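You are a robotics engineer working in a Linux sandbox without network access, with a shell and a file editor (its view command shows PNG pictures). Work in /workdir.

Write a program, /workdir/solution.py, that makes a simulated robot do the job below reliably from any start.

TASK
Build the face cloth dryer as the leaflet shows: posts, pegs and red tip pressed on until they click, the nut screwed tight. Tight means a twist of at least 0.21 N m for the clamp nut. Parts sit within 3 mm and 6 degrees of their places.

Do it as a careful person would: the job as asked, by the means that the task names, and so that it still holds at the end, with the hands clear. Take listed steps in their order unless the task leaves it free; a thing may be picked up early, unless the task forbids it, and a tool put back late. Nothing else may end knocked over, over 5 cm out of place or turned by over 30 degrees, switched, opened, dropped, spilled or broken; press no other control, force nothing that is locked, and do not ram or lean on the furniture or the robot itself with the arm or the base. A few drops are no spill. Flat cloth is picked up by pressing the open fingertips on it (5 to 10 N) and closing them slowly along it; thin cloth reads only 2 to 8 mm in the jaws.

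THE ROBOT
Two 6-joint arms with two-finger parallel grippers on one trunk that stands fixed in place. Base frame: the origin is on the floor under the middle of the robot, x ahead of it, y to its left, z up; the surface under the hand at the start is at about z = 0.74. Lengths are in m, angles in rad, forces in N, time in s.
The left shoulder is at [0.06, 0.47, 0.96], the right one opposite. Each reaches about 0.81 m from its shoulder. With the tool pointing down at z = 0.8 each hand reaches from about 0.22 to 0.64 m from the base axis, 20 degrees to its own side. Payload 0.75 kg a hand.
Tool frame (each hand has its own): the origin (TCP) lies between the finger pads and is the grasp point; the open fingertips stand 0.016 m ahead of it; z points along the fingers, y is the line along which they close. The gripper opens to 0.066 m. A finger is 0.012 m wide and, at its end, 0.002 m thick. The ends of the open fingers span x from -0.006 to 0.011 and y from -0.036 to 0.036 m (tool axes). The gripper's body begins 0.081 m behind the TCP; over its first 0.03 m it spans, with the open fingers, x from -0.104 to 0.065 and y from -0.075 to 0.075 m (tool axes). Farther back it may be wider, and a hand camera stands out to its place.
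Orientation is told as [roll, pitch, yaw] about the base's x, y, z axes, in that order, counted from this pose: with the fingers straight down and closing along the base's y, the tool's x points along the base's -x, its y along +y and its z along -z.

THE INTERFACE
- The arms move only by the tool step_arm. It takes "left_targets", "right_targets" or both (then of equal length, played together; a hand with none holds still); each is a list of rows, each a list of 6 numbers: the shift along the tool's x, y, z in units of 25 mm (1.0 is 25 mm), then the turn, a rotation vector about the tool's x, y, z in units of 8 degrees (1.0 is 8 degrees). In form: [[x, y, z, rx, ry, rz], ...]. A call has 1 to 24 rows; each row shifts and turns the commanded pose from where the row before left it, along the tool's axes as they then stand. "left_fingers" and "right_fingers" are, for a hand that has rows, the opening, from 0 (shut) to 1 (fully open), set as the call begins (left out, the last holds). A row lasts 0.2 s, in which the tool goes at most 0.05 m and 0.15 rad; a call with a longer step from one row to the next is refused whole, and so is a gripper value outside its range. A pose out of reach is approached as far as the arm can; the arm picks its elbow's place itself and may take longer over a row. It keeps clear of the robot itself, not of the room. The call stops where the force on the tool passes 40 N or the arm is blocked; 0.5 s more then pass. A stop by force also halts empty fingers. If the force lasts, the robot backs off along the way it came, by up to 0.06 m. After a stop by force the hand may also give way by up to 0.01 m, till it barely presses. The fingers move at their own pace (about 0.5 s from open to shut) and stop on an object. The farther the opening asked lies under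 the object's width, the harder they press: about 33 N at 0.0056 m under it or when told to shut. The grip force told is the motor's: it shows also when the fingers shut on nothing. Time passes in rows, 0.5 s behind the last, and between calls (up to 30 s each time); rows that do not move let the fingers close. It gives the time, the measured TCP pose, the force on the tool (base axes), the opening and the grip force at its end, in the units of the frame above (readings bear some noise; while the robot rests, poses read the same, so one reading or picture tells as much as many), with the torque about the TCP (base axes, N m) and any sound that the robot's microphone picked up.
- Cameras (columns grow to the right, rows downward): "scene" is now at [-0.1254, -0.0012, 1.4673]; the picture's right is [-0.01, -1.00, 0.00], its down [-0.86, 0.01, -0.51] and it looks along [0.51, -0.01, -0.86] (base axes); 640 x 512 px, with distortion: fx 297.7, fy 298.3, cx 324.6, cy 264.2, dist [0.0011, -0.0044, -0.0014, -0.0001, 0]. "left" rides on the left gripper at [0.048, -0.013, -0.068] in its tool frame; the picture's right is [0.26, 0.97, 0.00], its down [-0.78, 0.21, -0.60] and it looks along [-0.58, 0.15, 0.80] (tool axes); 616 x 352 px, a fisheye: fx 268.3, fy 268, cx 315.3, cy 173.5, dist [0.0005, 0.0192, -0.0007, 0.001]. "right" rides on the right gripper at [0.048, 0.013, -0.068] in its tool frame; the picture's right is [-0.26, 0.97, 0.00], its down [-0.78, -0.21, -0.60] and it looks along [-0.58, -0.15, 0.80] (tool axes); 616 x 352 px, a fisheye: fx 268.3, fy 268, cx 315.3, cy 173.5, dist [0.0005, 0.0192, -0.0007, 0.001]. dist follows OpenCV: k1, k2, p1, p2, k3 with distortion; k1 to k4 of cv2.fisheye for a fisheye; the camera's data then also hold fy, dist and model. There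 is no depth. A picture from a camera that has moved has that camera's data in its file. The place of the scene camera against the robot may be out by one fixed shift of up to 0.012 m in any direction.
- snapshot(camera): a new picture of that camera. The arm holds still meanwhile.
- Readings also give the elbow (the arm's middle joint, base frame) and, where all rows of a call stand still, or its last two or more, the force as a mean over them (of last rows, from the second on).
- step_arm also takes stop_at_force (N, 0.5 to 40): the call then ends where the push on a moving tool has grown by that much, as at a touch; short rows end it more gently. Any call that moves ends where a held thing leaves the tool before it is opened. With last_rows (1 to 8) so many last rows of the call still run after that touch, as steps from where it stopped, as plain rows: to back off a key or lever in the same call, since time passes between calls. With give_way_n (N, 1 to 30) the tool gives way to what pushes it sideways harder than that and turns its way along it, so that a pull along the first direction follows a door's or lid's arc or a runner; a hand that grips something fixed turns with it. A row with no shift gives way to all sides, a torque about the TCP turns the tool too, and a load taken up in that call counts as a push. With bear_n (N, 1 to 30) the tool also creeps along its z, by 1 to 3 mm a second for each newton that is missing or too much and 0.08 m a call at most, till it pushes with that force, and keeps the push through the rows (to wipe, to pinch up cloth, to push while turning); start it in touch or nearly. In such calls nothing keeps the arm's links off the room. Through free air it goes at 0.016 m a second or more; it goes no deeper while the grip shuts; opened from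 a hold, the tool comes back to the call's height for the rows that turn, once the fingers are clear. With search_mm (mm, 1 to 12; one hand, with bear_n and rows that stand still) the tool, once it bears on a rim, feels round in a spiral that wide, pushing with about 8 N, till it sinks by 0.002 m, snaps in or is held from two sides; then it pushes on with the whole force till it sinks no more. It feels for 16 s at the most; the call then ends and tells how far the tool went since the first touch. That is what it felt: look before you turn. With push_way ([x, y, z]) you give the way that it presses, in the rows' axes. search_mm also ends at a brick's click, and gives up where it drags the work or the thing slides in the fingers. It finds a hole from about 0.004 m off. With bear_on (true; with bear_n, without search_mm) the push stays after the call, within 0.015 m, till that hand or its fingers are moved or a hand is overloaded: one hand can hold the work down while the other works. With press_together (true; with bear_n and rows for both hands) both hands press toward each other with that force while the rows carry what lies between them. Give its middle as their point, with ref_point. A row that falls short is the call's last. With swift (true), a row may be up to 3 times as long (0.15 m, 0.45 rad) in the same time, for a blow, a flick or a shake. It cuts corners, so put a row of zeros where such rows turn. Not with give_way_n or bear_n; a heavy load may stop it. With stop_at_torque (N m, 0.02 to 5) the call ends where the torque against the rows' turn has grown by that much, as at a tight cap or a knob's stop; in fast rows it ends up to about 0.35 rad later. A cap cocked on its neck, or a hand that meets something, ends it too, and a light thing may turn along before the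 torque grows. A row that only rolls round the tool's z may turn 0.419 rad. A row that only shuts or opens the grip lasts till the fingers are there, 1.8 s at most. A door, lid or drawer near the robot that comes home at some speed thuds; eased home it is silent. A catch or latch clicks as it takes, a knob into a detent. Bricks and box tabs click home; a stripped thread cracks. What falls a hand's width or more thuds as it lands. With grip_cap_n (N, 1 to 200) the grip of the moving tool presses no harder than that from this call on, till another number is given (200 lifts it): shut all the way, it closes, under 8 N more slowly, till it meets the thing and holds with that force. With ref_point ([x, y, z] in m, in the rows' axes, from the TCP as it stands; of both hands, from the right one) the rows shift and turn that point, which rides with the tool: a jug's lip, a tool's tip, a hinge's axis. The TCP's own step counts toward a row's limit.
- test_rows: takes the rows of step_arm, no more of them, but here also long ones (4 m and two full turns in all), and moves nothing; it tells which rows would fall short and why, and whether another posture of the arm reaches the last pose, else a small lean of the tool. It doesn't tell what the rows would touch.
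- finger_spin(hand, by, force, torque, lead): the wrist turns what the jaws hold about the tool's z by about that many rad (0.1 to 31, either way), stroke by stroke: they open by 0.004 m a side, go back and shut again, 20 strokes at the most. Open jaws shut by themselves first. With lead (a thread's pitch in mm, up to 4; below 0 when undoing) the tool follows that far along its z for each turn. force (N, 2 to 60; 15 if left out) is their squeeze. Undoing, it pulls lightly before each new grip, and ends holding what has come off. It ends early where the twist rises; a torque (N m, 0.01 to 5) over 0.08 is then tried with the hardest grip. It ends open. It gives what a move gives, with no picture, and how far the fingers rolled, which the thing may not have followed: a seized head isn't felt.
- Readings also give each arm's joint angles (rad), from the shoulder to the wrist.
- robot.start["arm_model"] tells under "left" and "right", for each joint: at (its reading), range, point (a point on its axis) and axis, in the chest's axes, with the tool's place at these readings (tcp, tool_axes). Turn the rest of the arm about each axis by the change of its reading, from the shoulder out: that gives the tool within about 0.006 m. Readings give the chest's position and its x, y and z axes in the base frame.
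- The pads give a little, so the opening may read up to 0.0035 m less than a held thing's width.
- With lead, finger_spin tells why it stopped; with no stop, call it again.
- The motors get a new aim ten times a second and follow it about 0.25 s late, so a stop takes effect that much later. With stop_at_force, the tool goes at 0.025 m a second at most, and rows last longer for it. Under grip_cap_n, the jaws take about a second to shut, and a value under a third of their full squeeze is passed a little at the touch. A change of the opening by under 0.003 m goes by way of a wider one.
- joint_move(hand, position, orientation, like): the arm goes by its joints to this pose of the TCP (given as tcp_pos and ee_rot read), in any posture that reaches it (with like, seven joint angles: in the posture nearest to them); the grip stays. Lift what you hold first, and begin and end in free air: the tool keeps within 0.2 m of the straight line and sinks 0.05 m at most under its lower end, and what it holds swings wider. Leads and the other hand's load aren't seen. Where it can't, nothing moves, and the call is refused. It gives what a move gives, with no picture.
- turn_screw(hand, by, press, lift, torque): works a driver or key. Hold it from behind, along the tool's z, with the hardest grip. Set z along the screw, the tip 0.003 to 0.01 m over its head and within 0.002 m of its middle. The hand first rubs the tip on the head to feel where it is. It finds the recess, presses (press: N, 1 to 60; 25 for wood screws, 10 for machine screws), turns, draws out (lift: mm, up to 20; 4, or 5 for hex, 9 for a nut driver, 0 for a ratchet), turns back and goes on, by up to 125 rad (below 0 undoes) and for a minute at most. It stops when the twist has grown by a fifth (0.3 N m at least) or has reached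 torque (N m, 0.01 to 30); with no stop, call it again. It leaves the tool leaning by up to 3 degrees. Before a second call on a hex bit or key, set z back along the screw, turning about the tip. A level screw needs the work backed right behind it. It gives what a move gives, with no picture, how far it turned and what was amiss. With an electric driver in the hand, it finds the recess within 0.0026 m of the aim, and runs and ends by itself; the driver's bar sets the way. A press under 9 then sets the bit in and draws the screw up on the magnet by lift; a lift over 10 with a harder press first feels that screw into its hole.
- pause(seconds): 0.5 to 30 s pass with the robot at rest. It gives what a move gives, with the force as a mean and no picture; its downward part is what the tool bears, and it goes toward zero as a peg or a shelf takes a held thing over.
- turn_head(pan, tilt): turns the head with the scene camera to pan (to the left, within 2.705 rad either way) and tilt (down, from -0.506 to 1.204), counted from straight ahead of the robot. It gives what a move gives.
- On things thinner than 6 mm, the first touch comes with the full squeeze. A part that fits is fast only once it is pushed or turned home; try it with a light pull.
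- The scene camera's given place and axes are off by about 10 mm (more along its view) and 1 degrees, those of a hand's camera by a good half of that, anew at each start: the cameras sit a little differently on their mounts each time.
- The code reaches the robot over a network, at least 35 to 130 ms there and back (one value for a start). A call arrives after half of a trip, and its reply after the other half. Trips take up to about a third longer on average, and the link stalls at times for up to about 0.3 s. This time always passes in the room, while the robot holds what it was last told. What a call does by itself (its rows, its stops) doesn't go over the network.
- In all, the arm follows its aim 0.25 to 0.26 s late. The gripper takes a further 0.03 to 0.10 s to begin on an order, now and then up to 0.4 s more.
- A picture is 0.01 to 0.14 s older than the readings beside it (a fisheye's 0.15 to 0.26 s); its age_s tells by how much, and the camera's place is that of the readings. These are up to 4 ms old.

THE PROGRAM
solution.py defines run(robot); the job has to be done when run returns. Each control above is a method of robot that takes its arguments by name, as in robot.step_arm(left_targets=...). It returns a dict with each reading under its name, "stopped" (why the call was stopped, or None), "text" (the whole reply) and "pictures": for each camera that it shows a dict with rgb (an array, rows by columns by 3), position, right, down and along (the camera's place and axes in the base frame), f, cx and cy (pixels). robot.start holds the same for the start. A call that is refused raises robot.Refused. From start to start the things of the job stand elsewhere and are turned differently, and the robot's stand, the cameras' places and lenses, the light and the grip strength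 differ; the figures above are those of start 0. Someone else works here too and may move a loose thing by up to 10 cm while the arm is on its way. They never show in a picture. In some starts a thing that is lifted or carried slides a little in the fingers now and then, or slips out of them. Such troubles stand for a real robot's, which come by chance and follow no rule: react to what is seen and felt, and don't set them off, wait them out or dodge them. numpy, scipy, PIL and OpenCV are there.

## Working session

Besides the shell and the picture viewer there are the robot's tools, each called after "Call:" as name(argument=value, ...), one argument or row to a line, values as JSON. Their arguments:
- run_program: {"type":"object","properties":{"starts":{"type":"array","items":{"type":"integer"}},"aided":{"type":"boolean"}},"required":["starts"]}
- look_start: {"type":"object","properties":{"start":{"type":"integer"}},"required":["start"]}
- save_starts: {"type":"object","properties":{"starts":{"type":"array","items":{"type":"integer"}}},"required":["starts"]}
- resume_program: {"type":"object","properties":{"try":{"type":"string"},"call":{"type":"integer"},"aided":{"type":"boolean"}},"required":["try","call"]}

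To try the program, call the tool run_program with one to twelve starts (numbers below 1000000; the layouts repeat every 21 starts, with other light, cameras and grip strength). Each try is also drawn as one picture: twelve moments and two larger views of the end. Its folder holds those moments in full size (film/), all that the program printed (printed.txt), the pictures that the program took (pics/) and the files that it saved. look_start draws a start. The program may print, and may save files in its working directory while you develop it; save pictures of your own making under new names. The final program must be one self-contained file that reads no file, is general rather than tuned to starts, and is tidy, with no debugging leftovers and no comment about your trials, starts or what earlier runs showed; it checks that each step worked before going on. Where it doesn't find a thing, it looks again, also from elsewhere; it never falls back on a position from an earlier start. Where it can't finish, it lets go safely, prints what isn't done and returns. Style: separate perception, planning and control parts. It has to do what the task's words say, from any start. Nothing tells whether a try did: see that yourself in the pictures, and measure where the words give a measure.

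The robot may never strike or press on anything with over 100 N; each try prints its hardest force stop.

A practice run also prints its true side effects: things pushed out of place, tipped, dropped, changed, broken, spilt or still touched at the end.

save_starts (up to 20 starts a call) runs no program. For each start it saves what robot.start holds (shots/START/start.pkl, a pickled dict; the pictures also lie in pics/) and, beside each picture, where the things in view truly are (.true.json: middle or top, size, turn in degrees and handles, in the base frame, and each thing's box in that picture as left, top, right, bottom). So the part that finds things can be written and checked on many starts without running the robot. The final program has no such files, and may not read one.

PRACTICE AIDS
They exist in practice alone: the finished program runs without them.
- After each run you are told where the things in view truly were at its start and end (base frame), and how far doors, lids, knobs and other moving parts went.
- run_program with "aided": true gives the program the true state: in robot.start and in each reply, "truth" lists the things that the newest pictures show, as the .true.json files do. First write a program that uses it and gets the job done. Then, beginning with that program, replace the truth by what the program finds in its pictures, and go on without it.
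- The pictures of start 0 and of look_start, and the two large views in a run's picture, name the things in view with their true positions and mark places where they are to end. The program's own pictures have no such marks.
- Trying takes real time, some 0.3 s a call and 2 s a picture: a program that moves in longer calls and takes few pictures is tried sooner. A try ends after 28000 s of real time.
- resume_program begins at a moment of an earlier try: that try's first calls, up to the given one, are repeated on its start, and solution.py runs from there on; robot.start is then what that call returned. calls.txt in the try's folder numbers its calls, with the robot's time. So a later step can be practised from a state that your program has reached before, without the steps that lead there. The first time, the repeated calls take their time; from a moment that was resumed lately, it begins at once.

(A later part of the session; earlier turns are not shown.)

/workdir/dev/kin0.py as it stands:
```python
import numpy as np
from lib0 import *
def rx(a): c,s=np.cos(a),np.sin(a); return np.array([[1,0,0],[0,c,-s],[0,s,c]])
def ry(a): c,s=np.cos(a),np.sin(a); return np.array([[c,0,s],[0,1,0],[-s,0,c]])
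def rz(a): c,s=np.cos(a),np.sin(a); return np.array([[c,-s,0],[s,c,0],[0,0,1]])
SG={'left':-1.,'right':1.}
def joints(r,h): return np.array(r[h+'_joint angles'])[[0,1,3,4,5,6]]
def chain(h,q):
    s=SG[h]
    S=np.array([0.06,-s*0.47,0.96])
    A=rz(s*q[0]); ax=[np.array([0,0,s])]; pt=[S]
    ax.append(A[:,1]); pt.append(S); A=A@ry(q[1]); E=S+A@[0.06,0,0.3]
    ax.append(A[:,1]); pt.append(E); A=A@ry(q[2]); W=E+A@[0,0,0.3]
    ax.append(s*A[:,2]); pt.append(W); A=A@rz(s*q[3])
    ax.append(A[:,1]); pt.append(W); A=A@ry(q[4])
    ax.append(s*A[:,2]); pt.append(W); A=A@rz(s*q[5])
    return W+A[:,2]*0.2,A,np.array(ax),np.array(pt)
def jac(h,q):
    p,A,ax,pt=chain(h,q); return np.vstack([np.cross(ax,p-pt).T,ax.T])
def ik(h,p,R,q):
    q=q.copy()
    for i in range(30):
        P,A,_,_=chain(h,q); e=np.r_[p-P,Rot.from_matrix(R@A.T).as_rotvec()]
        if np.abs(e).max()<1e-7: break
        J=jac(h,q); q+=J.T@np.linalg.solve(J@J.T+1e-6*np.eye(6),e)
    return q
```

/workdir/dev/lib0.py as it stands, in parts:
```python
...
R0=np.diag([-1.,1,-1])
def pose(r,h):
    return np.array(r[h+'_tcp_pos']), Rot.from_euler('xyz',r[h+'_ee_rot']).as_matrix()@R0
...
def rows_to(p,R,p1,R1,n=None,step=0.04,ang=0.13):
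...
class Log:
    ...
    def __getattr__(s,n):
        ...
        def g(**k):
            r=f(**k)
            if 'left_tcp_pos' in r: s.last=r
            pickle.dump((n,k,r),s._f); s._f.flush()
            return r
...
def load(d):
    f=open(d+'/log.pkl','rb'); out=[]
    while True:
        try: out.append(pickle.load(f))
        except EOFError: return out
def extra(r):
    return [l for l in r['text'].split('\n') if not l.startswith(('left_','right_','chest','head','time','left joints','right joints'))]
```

```bash
cd /workdir; cat > dev/arm0.py <<'EOF'
from kin0 import *
LO=np.array([-3.05,-1.81,0.05,-3.05,-1.83,-3.05]); HI=np.array([3.05,1.22,3.10,3.05,2.19,3.05])
def ik_all(h,p,R):
    s=SG[h]; S=np.array([0.06,-s*0.47,0.96]); W=p-R[:,2]*0.2; d=W-S
    az=np.arctan2(d[1],d[0]); L1=np.hypot(.06,.3); D=np.linalg.norm(d)
    c=(D*D-L1*L1-.09)/(2*L1*.3)
    if abs(c)>0.9995: return []
    e=np.arccos(c); a0=np.arctan2(.06,.3)
    q1=np.arctan2(np.hypot(d[0],d[1]),d[2])-np.arctan2(.3*np.sin(e),L1+.3*np.cos(e))-a0; q2=e+a0
    M=(rz(az)@ry(q1+q2)).T@R
    out=[]
    for sg in (1,-1):
        b=sg*np.arccos(np.clip(M[2,2],-1,1)); a=np.arctan2(sg*M[1,2],sg*M[0,2]); g=np.arctan2(sg*M[2,1],-sg*M[2,0])
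        q=np.array([s*az,q1,q2,s*a,b,s*g])
        if (q>LO).all() and (q<HI).all(): out.append(q)
    return out
def tool(yaw,pitch,roll=0): return rz(yaw)@ry(-pitch)@R0@rz(roll)
class Arm:
    def __init__(s,robot,h):
        s.r=robot; s.h=h; s.p,s.R=pose(robot.last,h); s.q=joints(robot.last,h)
    def play(s,poses,**k):
        rows=[]
        for p,R in poses:
            rows+=rows_to(s.p,s.R,p,R,n=1); s.p,s.R=p,R; s.q=ik(s.h,p,R,s.q)
        for i in range(0,len(rows),24):
            r=s.r.step_arm(**{s.h+'_targets':rows[i:i+24]},**k)
            if extra(r) or r['stopped']: print(s.h,extra(r),r['stopped'])
        return r
    def jmove(s,q,**k):
        n=1
        while True:
            P=[chain(s.h,s.q+(q-s.q)*i/n)[:2] for i in range(n+1)]
            if all(np.linalg.norm(a[0]-b[0])<0.045 and Rot.from_matrix(a[1].T@b[1]).magnitude()<0.14 for a,b in zip(P,P[1:])): break
            n+=1
        return s.play(P[1:],**k)
    def line(s,p,R=None,step=0.04,**k):
        R=s.R if R is None else R; p=np.array(p,float)
        rv=Rot.from_matrix(s.R.T@R).as_rotvec()
        n=max(1,int(np.ceil(max(np.linalg.norm(p-s.p)/step,np.linalg.norm(rv)/0.13))))
        return s.play([(s.p+(p-s.p)*i/n,s.R@Rot.from_rotvec(rv*i/n).as_matrix()) for i in range(1,n+1)],**k)
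    def sol(s,p,R):
        qs=[q for q in ik_all(s.h,np.array(p,float),R) if q[4]>0.15]
        return qs[0] if qs else None
    def goto(s,p,R,zsafe=0.97):
        p=np.array(p,float); q=s.sol(p,R)
        if q is None: return False
        def up(q):
            q=q.copy()
            while chain(s.h,q)[0][2]<zsafe: q[1]-=0.03; q[4]+=0.03 if q[4]<2.1 else 0
            return q
        s.jmove(up(s.q)); s.jmove(up(q)); s.jmove(q); return True
    def snap(s):
        s.r.pause(seconds=0.5); return s.r.snapshot(camera=s.h)
CAM={'left':(np.array([0.048,-0.013,-0.068]),np.array([-0.58,0.15,0.80])),'right':(np.array([0.048,0.013,-0.068]),np.array([-0.58,-0.15,0.80]))}
EOF
cat > solution.py <<'EOF'
import sys; sys.path.insert(0,'/workdir/dev')
from arm0 import *
def run(robot):
    t0=time.time()
    robot=Log(robot); Lh=Arm(robot,'left'); Rh=Arm(robot,'right')
    def park(a): a.goto([0.3,-SG[a.h]*0.47,1.08],tool(0,0))
    park(Lh); park(Rh); robot.snapshot(camera='scene')
    def look(a,name,t,views):
        t=np.array(t); az=np.arctan2(t[1]+SG[a.h]*0.47,t[0]-0.06)
        for dy,pitch,roll,d in views:
            R=tool(az+np.radians(dy),np.radians(pitch),np.radians(roll)); c,al=CAM[a.h]
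            p=t-R@al*d-R@c
            ok=a.goto(p,R)
            if ok: a.snap()
            print(name,dy,pitch,roll,d,ok,p)
    V=[(0,0,0,.14),(70,0,0,.14),(-70,0,0,.14),(0,33,165,.13)]
    look(Lh,'dish',[0.577,0.288,0.766],[(0,33,165,.24),(150,0,0,.2),(-100,0,0,.2)])
    look(Lh,'hub',[0.663,0.113,0.784],[(0,25,0,.14),(0,36,165,.13),(0,55,165,.13),(30,40,165,.13)])
    look(Lh,'cover',[0.467,0.147,0.764],[(0,0,0,.13),(70,0,0,.13),(0,33,165,.12)])
    look(Lh,'tip',[0.57,0.135,0.764],[(0,20,0,.14),(0,36,165,.11),(0,55,165,.12)])
    look(Lh,'nut',[0.335,0.375,0.752],[(0,0,0,.12),(-70,0,0,.12),(0,33,165,.11)])
    look(Lh,'posts',[0.468,0.305,0.91],[(0,0,0,.13),(0,30,165,.13),(-70,10,0,.15),(0,30,0,.14)])
    look(Lh,'coupler',[0.416,0.026,0.778],[(0,10,0,.13),(0,36,165,.11),(0,55,165,.13)])
    look(Lh,'foot',[0.587,-0.046,0.776],[(0,50,165,.14),(0,45,0,.22)])
    park(Lh)
    look(Rh,'foot',[0.587,-0.046,0.776],[(0,36,165,.12),(0,30,0,.16),(0,60,165,.15)])
    look(Rh,'arm',[0.404,-0.095,0.75],V)
    look(Rh,'arm2',[0.343,-0.253,0.75],V)
    look(Rh,'peg',[0.558,-0.197,0.755],[(0,0,0,.13),(60,10,0,.13),(0,33,165,.11),(0,55,165,.13)])
    look(Rh,'peg2',[0.35,-0.42,0.755],[(0,0,0,.12),(70,0,0,.12),(-70,0,0,.12),(150,0,0,.12),(0,33,165,.11)])
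    look(Rh,'rack',[0.5,-0.35,0.76],[(0,0,0,.25),(70,0,0,.25),(-70,0,0,.25),(0,33,165,.25)])
    park(Rh)
    print('real',time.time()-t0)
EOF
```

```text
(no output)
```

Call:
run_program(
  starts=[0],
)

```text
start 0: the program ran to its end; ended at 329 s after 207 calls; force stops 0; side effects: none; picture: runs/005_start0/film.png
truly, at the start (base frame, m): dryer foot middle [0.587, -0.046, 0.758], turned -85.0 degrees; drip dish middle [0.577, 0.288, 0.757], turned 2.0 degrees; arm hub middle [0.663, 0.113, 0.766], turned 81.0 degrees; dryer arm middle [0.403, -0.279, 0.753], turned -86.0 degrees; dryer arm middle [0.343, -0.253, 0.745], turned 91.0 degrees; dryer arm middle [0.451, -0.291, 0.753], turned 148.0 degrees; dryer arm middle [0.319, -0.477, 0.742], turned -56.0 degrees; dryer arm middle [0.621, -0.257, 0.753], turned -68.0 degrees; dryer arm middle [0.404, -0.095, 0.745], turned -131.0 degrees; hub cover middle [0.467, 0.147, 0.756], turned 58.0 degrees; short post middle [0.468, 0.335, 0.814], turned -90.0 degrees; post coupler middle [0.416, 0.026, 0.759], turned -106.0 degrees; threaded post middle [0.468, 0.275, 0.829], turned -90.0 degrees; hanging peg middle [0.628, -0.379, 0.755], turned 73.0 degrees; hanging peg middle [0.558, -0.197, 0.747], turned 14.0 degrees; hanging peg middle [0.625, -0.2, 0.747], turned 67.0 degrees
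truly, at the end (base frame, m): dryer foot middle [0.587, -0.046, 0.758], turned -85.0 degrees; drip dish middle [0.577, 0.288, 0.757], turned 2.0 degrees; arm hub middle [0.663, 0.113, 0.766], turned 81.0 degrees; dryer arm middle [0.403, -0.279, 0.753], turned -86.0 degrees; dryer arm middle [0.343, -0.253, 0.745], turned 91.0 degrees; dryer arm middle [0.451, -0.291, 0.753], turned 148.0 degrees; dryer arm middle [0.319, -0.477, 0.742], turned -56.0 degrees; dryer arm middle [0.621, -0.257, 0.753], turned -68.0 degrees; dryer arm middle [0.404, -0.095, 0.745], turned -131.0 degrees; hub cover middle [0.467, 0.147, 0.756], turned 58.0 degrees; short post middle [0.468, 0.335, 0.814], turned -90.0 degrees; post coupler middle [0.416, 0.026, 0.759], turned -106.0 degrees; threaded post middle [0.468, 0.275, 0.829], turned -90.0 degrees; hanging peg middle [0.628, -0.379, 0.755], turned 73.0 degrees; hanging peg middle [0.558, -0.197, 0.747], turned 14.0 degrees; hanging peg middle [0.625, -0.2, 0.747], turned 67.0 degrees
dish 0 33 165 0.24 False [0.5935 0.3308 0.9147]
dish 150 0 0 0.2 False [0.6342 0.2474 0.858 ]
dish -100 0 0 0.2 True [0.5956 0.3556 0.858 ]
hub 0 25 0 0.14 True [0.617  0.1309 0.8098]
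hub 0 36 165 0.13 True [0.6689 0.1251 0.8277]
hub 0 55 165 0.13 False [0.6567 0.1323 0.825 ]
hub 30 40 165 0.13 True [0.659  0.1264 0.8275]
cover 0 0 0 0.13 True [0.4415 0.1589 0.8   ]
cover 70 0 0 0.13 True [0.4471 0.1271 0.8   ]
cover 0 33 165 0.12 True [0.4744 0.1544 0.7981]
tip 0 20 0 0.14 True [0.527  0.1537 0.794 ]
tip 0 36 165 0.11 True [0.574  0.1413 0.7886]
tip 0 55 165 0.12 False [0.5659 0.1501 0.7961]
nut 0 0 0 0.12 True [0.313  0.3773 0.78  ]
nut -70 0 0 0.12 True [0.3296 0.3965 0.78  ]
nut 0 33 165 0.11 False [0.3385 0.3817 0.7766]
posts 0 0 0 0.13 True [0.4402 0.3092 0.946 ]
posts 0 30 165 0.13 True [0.4762 0.3161 0.9536]
posts -70 10 0 0.15 True [0.4602 0.3527 0.9544]
posts 0 30 0 0.14 True [0.418  0.3166 0.9315]
coupler 0 10 0 0.13 True [0.3901 0.0479 0.8087]
coupler 0 36 165 0.11 True [0.4217 0.0308 0.8026]
coupler 0 55 165 0.13 False [0.4169 0.0463 0.819 ]
foot 0 50 165 0.14 True [ 0.5881 -0.0242  0.8273]
foot 0 45 0 0.22 False [0.4782 0.0325 0.7961]
foot 0 36 165 0.12 True [ 0.5877 -0.0445  0.8117]
foot 0 30 0 0.16 True [ 0.5265 -0.0806  0.8056]
foot 0 60 165 0.15 False [ 0.567  -0.0609  0.8368]
arm 0 0 0 0.14 True [ 0.3757 -0.1141  0.794 ]
arm 70 0 0 0.14 True [ 0.4122 -0.1281  0.794 ]
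arm -70 0 0 0.14 True [ 0.3764 -0.0749  0.794 ]
arm 0 33 165 0.13 True [ 0.4061 -0.0915  0.7955]
arm2 0 0 0 0.14 True [ 0.3118 -0.2669  0.794 ]
arm2 70 0 0 0.14 True [ 0.3453 -0.2871  0.794 ]
arm2 -70 0 0 0.14 True [ 0.3193 -0.2284  0.794 ]
arm2 0 33 165 0.13 False [ 0.3457 -0.2499  0.7955]
peg 0 0 0 0.13 True [ 0.5308 -0.2045  0.791 ]
peg 60 10 0 0.13 True [ 0.5508 -0.2301  0.7857]
peg 0 33 165 0.11 True [ 0.56   -0.1951  0.7806]
peg 0 55 165 0.13 False [ 0.5459 -0.2027  0.7987]
peg2 0 0 0 0.12 True [ 0.3279 -0.4187  0.783 ]
peg2 70 0 0 0.12 True [ 0.3412 -0.4404  0.783 ]
peg2 -70 0 0 0.12 True [ 0.3436 -0.3988  0.783 ]
peg2 150 0 0 0.12 True [ 0.3685 -0.4322  0.783 ]
peg2 0 33 165 0.11 False [ 0.3525 -0.4188  0.7806]
rack 0 0 0 0.25 True [ 0.4    -0.3519  0.892 ]
rack 70 0 0 0.25 True [ 0.4676 -0.4446  0.892 ]
rack -70 0 0 0.25 True [ 0.464  -0.2566  0.892 ]
rack 0 33 165 0.25 True [ 0.5112 -0.3455  0.9252]
real 348.5960524082184
```

```bash
cd /workdir; cat > dev/view.py <<'EOF'
import cv2, numpy as np
from lib0 import *
def shots(d):
    L=load(d); out=[]; last=None
    for i,(n,k,r) in enumerate(L):
        if 'left_tcp_pos' in r: last=r
        for c,p in r.get('pictures',{}).items(): out.append(dict(i=i,cam=c,pic=p,r=last))
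    return out
def mosaic(ims,cols,fn,labels=None):
    ims=[im.copy() for im in ims]
    H=max(i.shape[0] for i in ims); W=max(i.shape[1] for i in ims)
    ims=[np.pad(i,((0,H-i.shape[0]),(0,W-i.shape[1]),(0,0))) for i in ims]
    if labels is not None:
        for im,l in zip(ims,labels): cv2.putText(im,str(l),(4,18),0,0.6,(255,0,255),2)
    while len(ims)%cols: ims.append(np.zeros_like(ims[0]))
    cv2.imwrite(fn,np.vstack([np.hstack(ims[i:i+cols]) for i in range(0,len(ims),cols)])[:,:,::-1])
def crop(im,cx=310,cy=176,w=200,h=200,z=3,gamma=1.0):
    x0=int(np.clip(cx-w//2,0,im.shape[1]-w)); y0=int(np.clip(cy-h//2,0,im.shape[0]-h))
    c=im[y0:y0+h,x0:x0+w]
    if gamma!=1: c=(255*(c/255.)**gamma).astype(np.uint8)
    return cv2.resize(c,None,fx=z,fy=z,interpolation=cv2.INTER_CUBIC)
EOF
cd dev; python3 -c "
from view import *
S=shots('../runs/005_start0'); print(len(S))
mosaic([crop(s['pic']['rgb'],w=230,h=230,z=2,gamma=0.8) for s in S[4:16]],4,'../v/a.png',range(4,16))
mosaic([crop(s['pic']['rgb'],w=230,h=230,z=2,gamma=0.8) for s in S[16:28]],4,'../v/b.png',range(16,28))
mosaic([crop(s['pic']['rgb'],w=230,h=230,z=2,gamma=0.8) for s in S[28:40]],4,'../v/c.png',range(28,40))
"
```

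```text
42
```

View /workdir/v/a.png

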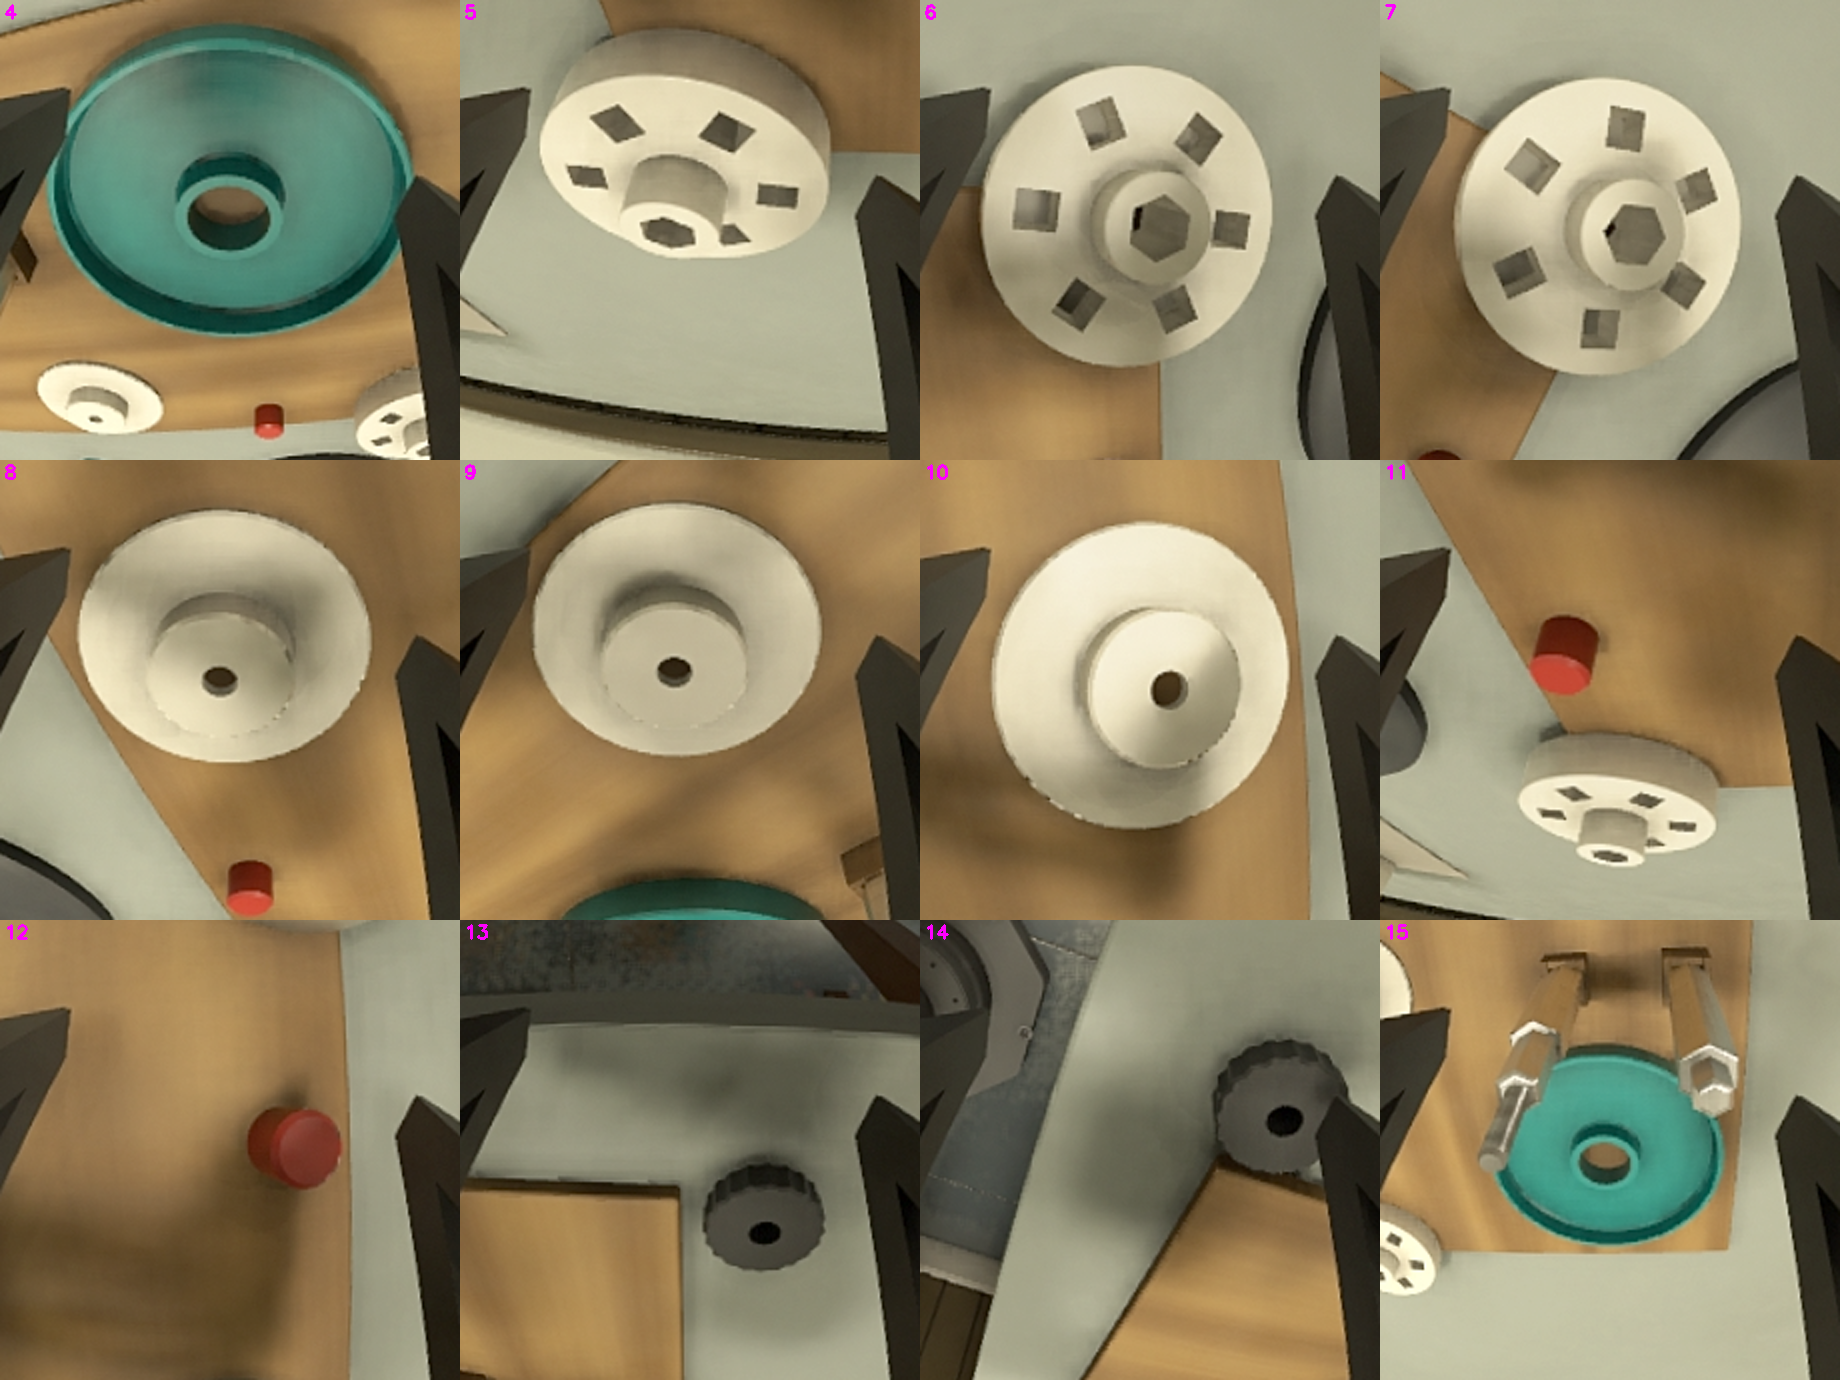

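View /workdir/v/b.png

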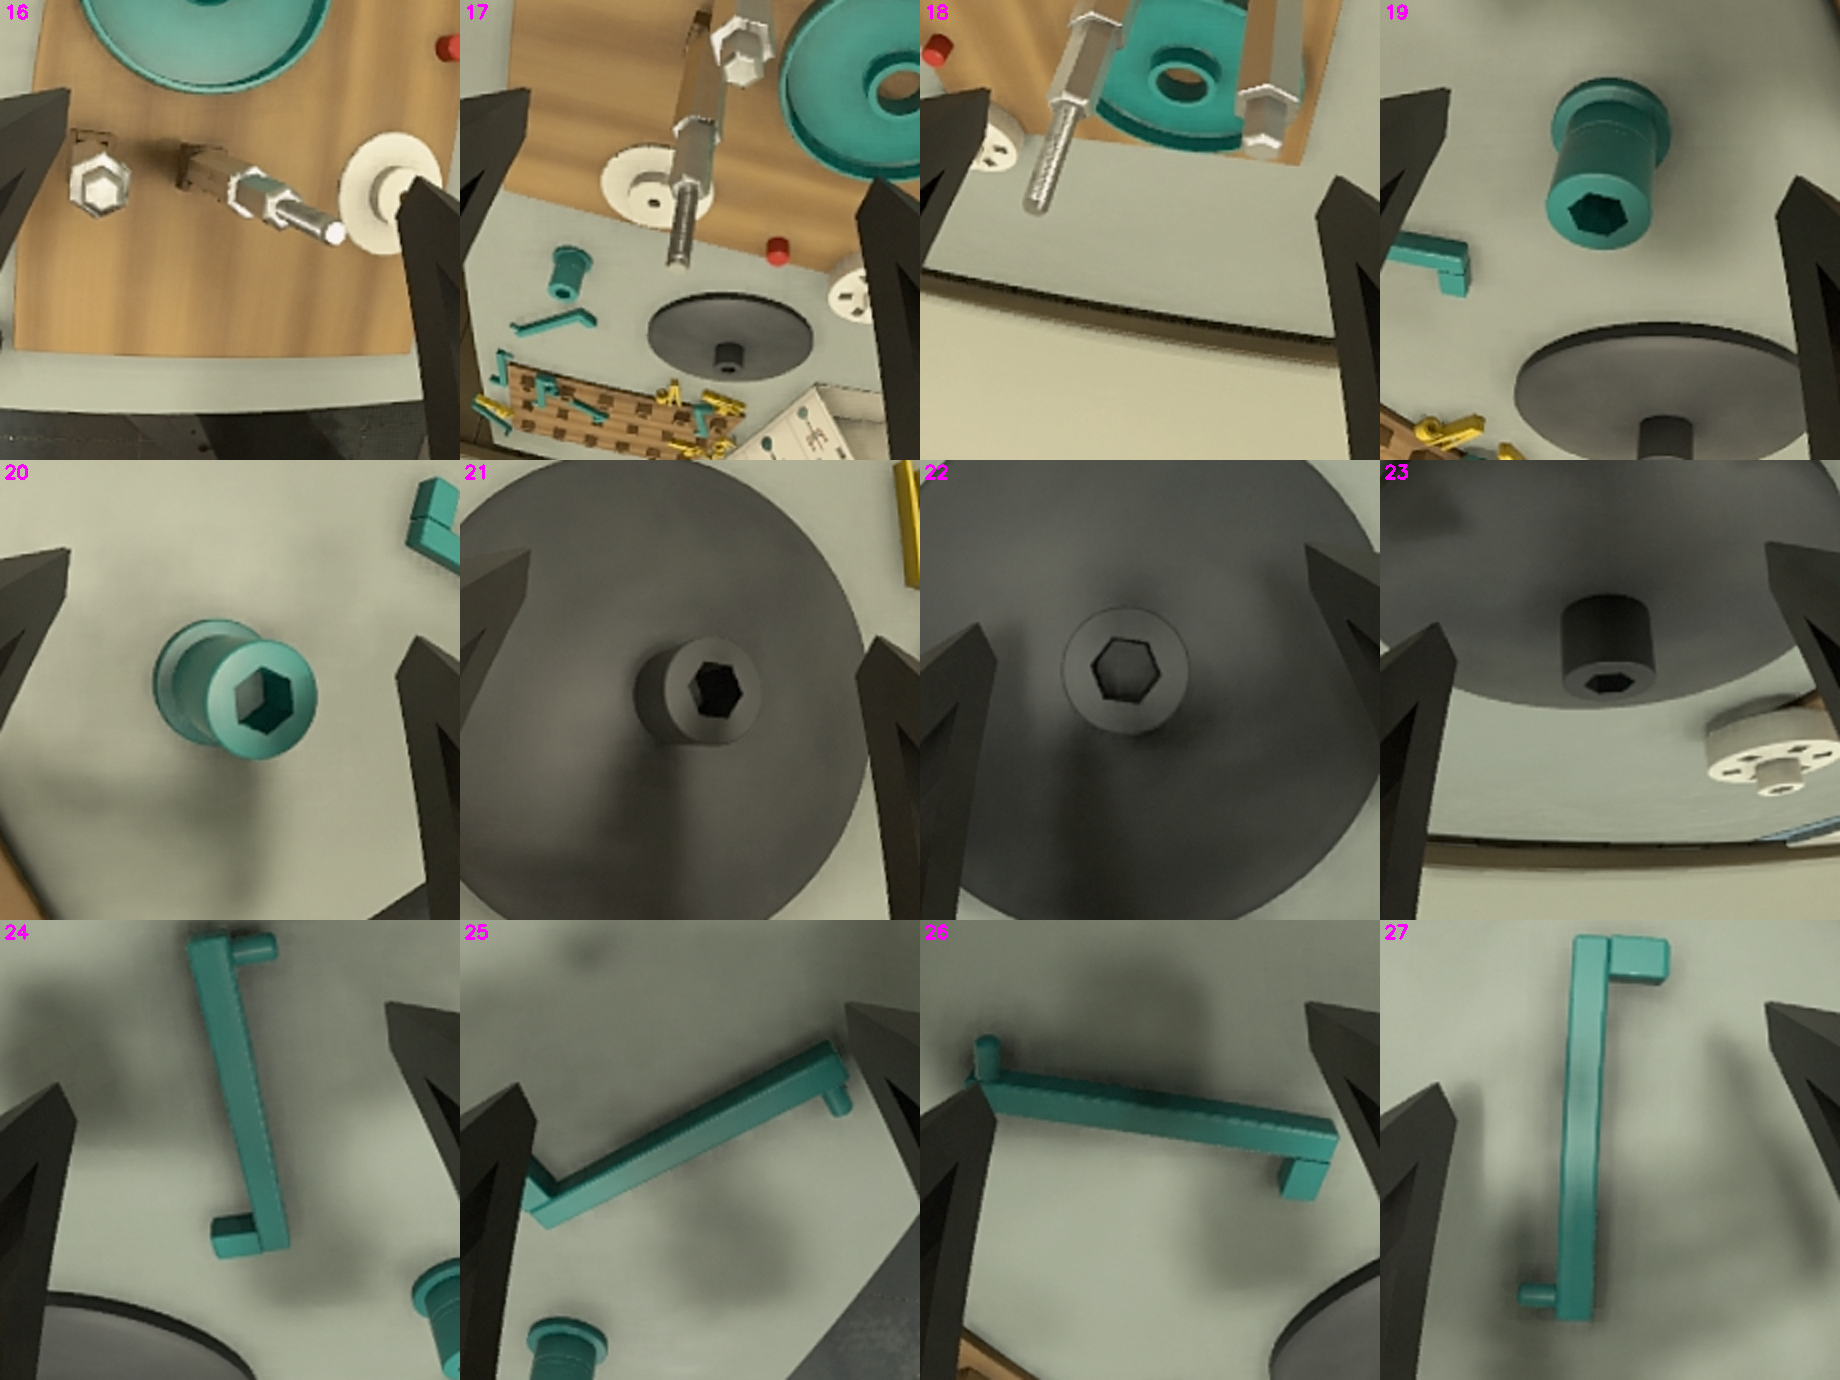

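View /workdir/v/c.png

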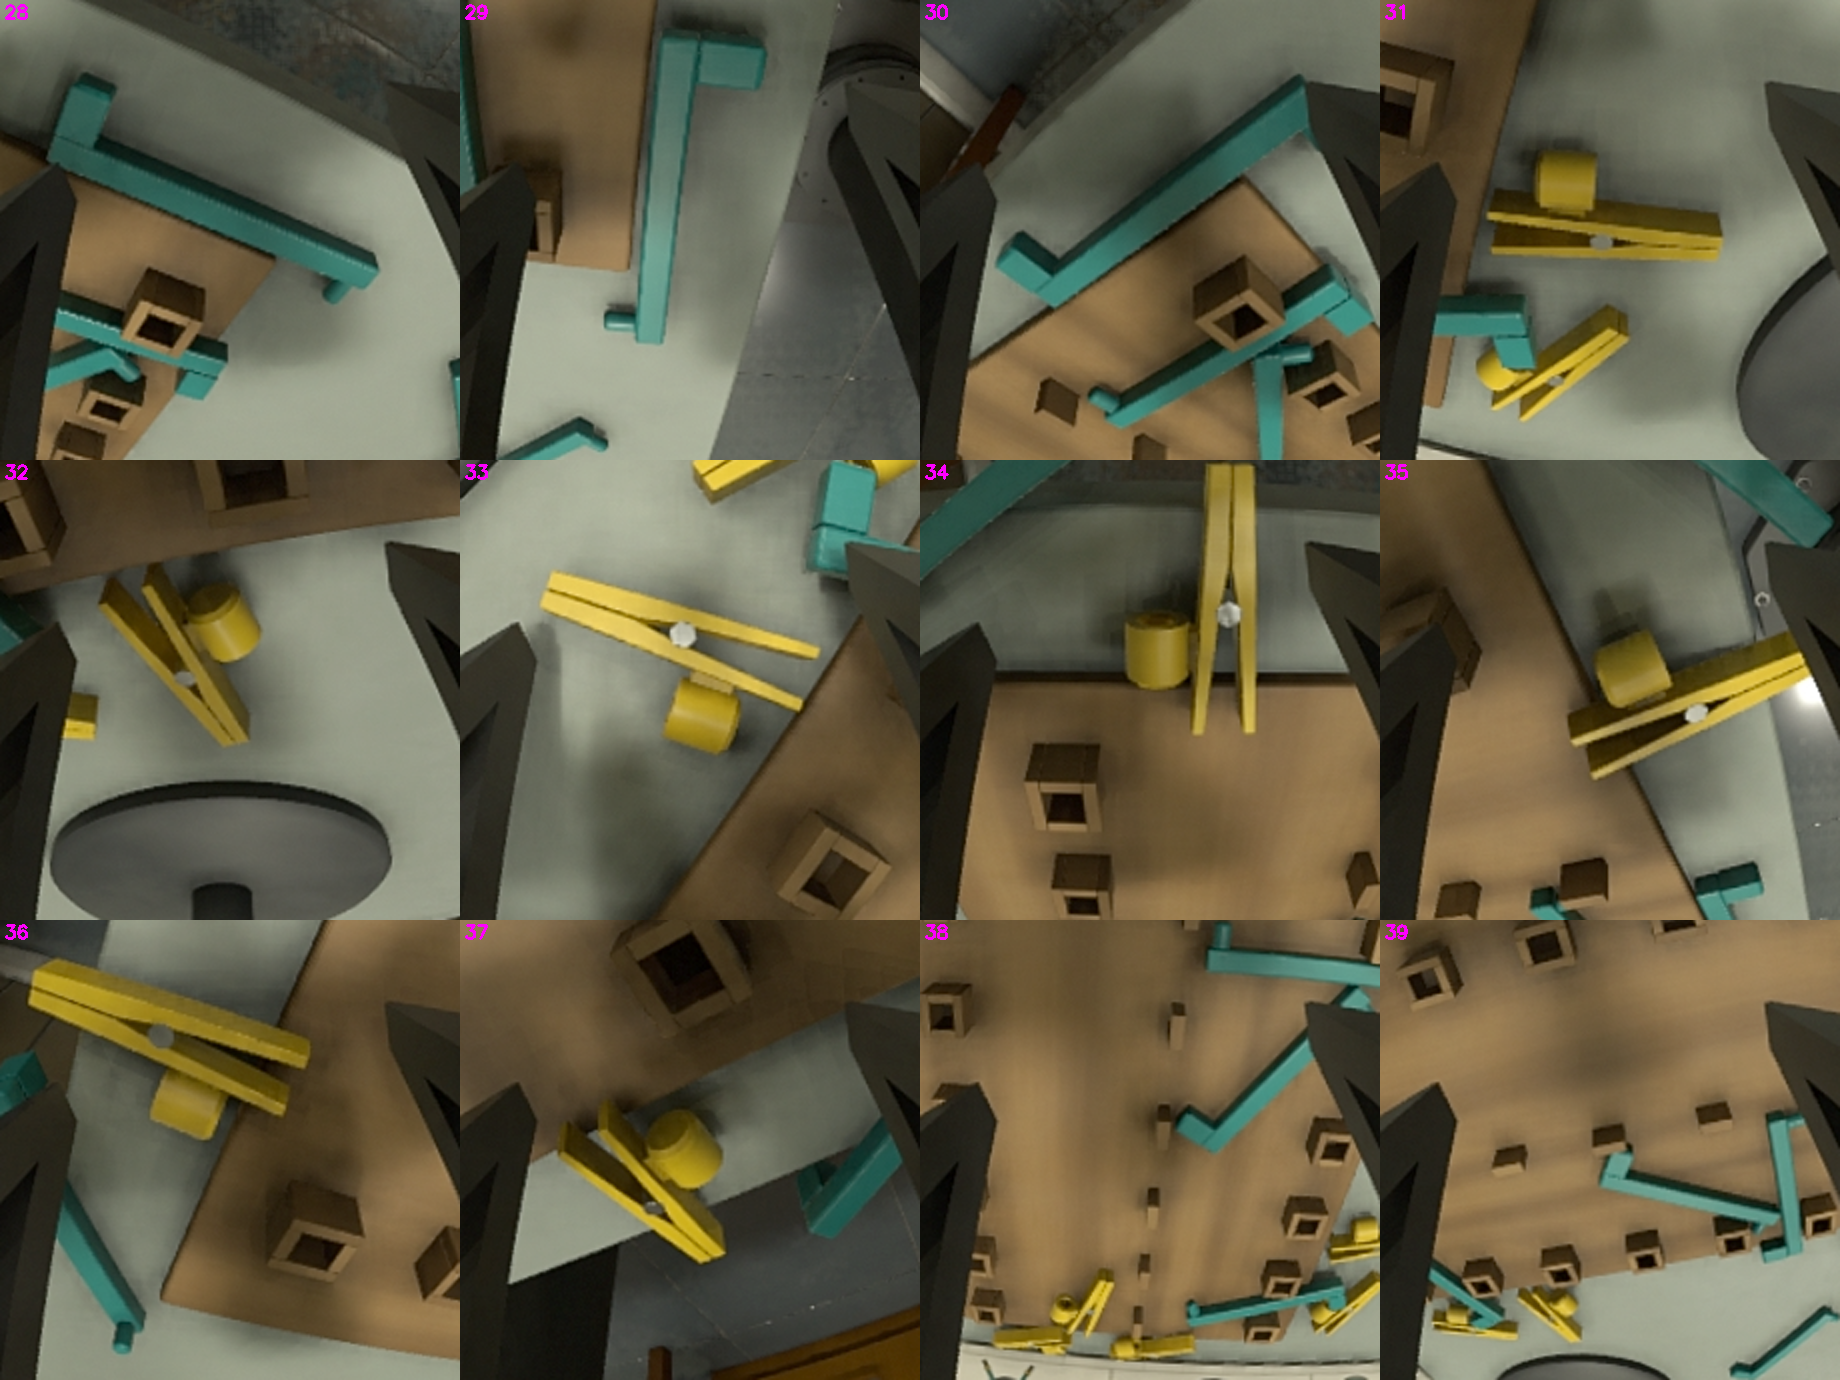

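```bash
cd /workdir
cat > solution.py <<'EOF'
import sys; sys.path.insert(0,'/workdir/dev')
from arm0 import *
def run(robot):
    robot=Log(robot); Lh=Arm(robot,'left'); Rh=Arm(robot,'right')
    def park(a): a.goto([0.3,-SG[a.h]*0.47,1.08],tool(0,0))
    park(Lh)
    a=Rh; t=np.array([0.587,-0.046,0.776]); az=np.arctan2(t[1]+0.47,t[0]-0.06)
    R=tool(az,np.radians(36),np.radians(172))
    def rep(n):
        r=robot.last; p,Q=pose(r,'right'); print(n,np.round((p-a.p)*1000,1),np.round((a.q-joints(r,'right'))*1000),r['right_force'],r['right_opening'],r['right_grasp_force'],extra(r))
    a.goto(t+[0,0,0.04],R); a.snap(); rep('above')
    a.line(t+[0,0,-0.002],step=0.01); a.snap(); rep('down')
    a.play([(a.p,a.R)]*4,right_fingers=0); a.snap(); rep('shut')
    a.line(t+[0,0,0.03],step=0.005); a.snap(); rep('lift')
    a.line(t+[-0.1,-0.02,0.03],step=0.01); a.snap(); rep('carry')
    a.line(t+[-0.1,-0.02,-0.002],step=0.005); rep('set')
    a.play([(a.p,a.R)]*4,right_fingers=1)
    a.line(t+[-0.1,-0.02,0.08]); a.snap()
EOF
```

```text
(no output)
```

Call:
run_program(
  starts=[0],
)

```text
start 0: the program ran to its end; ended at 32 s after 25 calls; force stops 0; side effects: none; picture: runs/006_start0/film.png
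truly, at the start (base frame, m): dryer foot middle [0.587, -0.046, 0.758], turned -85.0 degrees; drip dish middle [0.577, 0.288, 0.757], turned 2.0 degrees; arm hub middle [0.663, 0.113, 0.766], turned 81.0 degrees; dryer arm middle [0.403, -0.279, 0.753], turned -86.0 degrees; dryer arm middle [0.343, -0.253, 0.745], turned 91.0 degrees; dryer arm middle [0.451, -0.291, 0.753], turned 148.0 degrees; dryer arm middle [0.319, -0.477, 0.742], turned -56.0 degrees; dryer arm middle [0.621, -0.257, 0.753], turned -68.0 degrees; dryer arm middle [0.404, -0.095, 0.745], turned -131.0 degrees; hub cover middle [0.467, 0.147, 0.756], turned 58.0 degrees; short post middle [0.468, 0.335, 0.814], turned -90.0 degrees; post coupler middle [0.416, 0.026, 0.759], turned -106.0 degrees; threaded post middle [0.468, 0.275, 0.829], turned -90.0 degrees; hanging peg middle [0.628, -0.379, 0.755], turned 73.0 degrees; hanging peg middle [0.558, -0.197, 0.747], turned 14.0 degrees; hanging peg middle [0.625, -0.2, 0.747], turned 67.0 degrees
truly, at the end (base frame, m): dryer foot middle [0.531, -0.08, 0.758], turned -84.0 degrees; drip dish middle [0.577, 0.288, 0.757], turned 2.0 degrees; arm hub middle [0.663, 0.113, 0.766], turned 81.0 degrees; dryer arm middle [0.403, -0.279, 0.753], turned -86.0 degrees; dryer arm middle [0.343, -0.253, 0.745], turned 91.0 degrees; dryer arm middle [0.451, -0.291, 0.753], turned 148.0 degrees; dryer arm middle [0.319, -0.477, 0.742], turned -56.0 degrees; dryer arm middle [0.621, -0.257, 0.753], turned -68.0 degrees; dryer arm middle [0.399, -0.097, 0.745], turned -130.0 degrees; hub cover middle [0.467, 0.147, 0.756], turned 58.0 degrees; short post middle [0.468, 0.335, 0.814], turned -90.0 degrees; post coupler middle [0.416, 0.026, 0.759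], turned -106.0 degrees; threaded post middle [0.468, 0.275, 0.829], turned -90.0 degrees; hanging peg middle [0.628, -0.379, 0.755], turned 73.0 degrees; hanging peg middle [0.558, -0.197, 0.747], turned 14.0 degrees; hanging peg middle [0.625, -0.2, 0.747], turned 67.0 degrees
above [ 1.9 -0.5 -2.3] [  4. -15.  22.  -7. -13.   5.] [-7.3, -4.9, 2.7] 0.0661 0.0 []
down [2.7 0.5 3.2] [  3.  -5.  20.  -7. -11.   7.] [-0.7, -0.7, 2.7] 0.0661 0.1 []
shut [-1.2  5.4  2.1] [-6. -7. 18. -5. -6.  4.] [0.3, 2.5, 4.7] 0.029 33.1 []
lift [ -6.    0.3 -29.2] [ -6. -54.  17.   2.   3. -12.] [19.7, 16.4, -15.7] 0.029 32.9 []
right ['right hand out of reach, approached as far as the arm can: row 8 (row 8: joint 6 at its end (1 is at the shoulder); short by 0.011 m and 0.017 rad)'] None
carry [ 42.2  -8.9 -29. ] [  75. -142.  189. -184.  -88.  224.] [16.8, 11.7, -17.9] 0.029 33.1 []
set [44.6 -6.   2.4] [  73.  -76.  175. -247. -107.  273.] [-12.7, -13.6, 13.7] 0.0277 33.3 []
```

```bash
cd /workdir/dev; python3 -c "
from view import *
import glob
S=shots(sorted(glob.glob('../runs/*'))[-1])[3:]
mosaic([crop(s['pic']['rgb'],w=616,h=352,z=1,gamma=0.7) for s in S],3,'../v/a.png',range(len(S)))
"
```

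```text
(no output)
```

View /workdir/v/a.png

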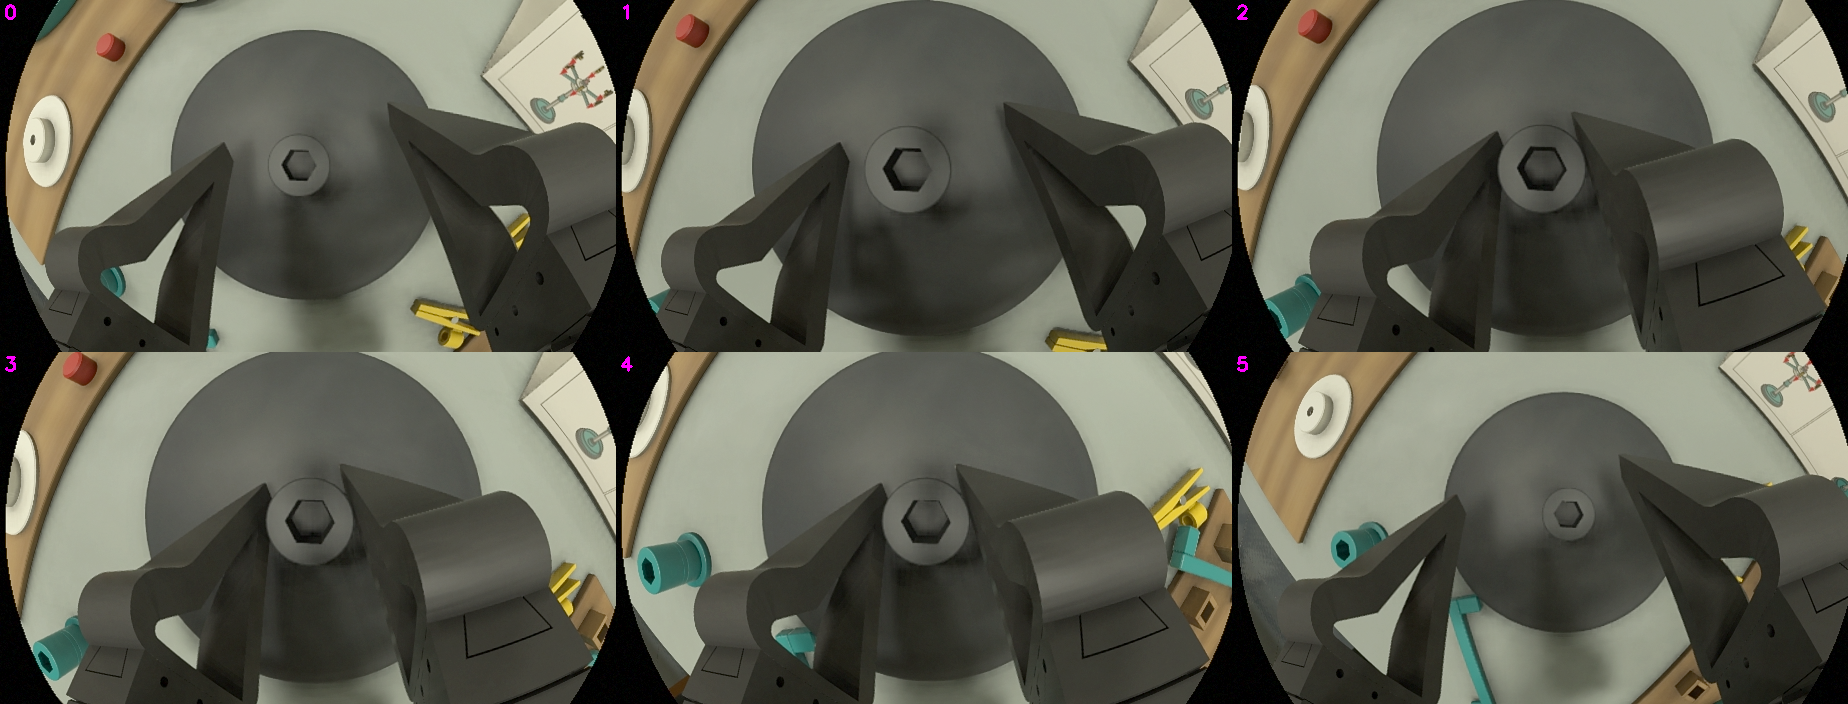

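```bash
cd /workdir
cat > solution.py <<'EOF'
import sys; sys.path.insert(0,'/workdir/dev')
from arm0 import *
def run(robot):
    t0=time.time()
    robot=Log(robot); Lh=Arm(robot,'left'); Rh=Arm(robot,'right')
    def park(a): a.goto([0.3,-SG[a.h]*0.47,1.08],tool(0,0))
    rng=np.random.default_rng(0)
    park(Lh); park(Rh); robot.snapshot(camera='scene')
    for a in (Lh,Rh):
        s=SG[a.h]
        # look at the pale wall
        a.goto([0.55,-s*0.3,1.1],tool(s*0.3,0.8))
        for o in (1,0.66,0.33,0.0):
            a.play([(a.p,a.R)]*4,**{a.h+'_fingers':o}); a.snap()
        a.play([(a.p,a.R)]*2,**{a.h+'_fingers':1})
        park(a)
    print('real',t0,time.time())
EOF
```

```text
(no output)
```

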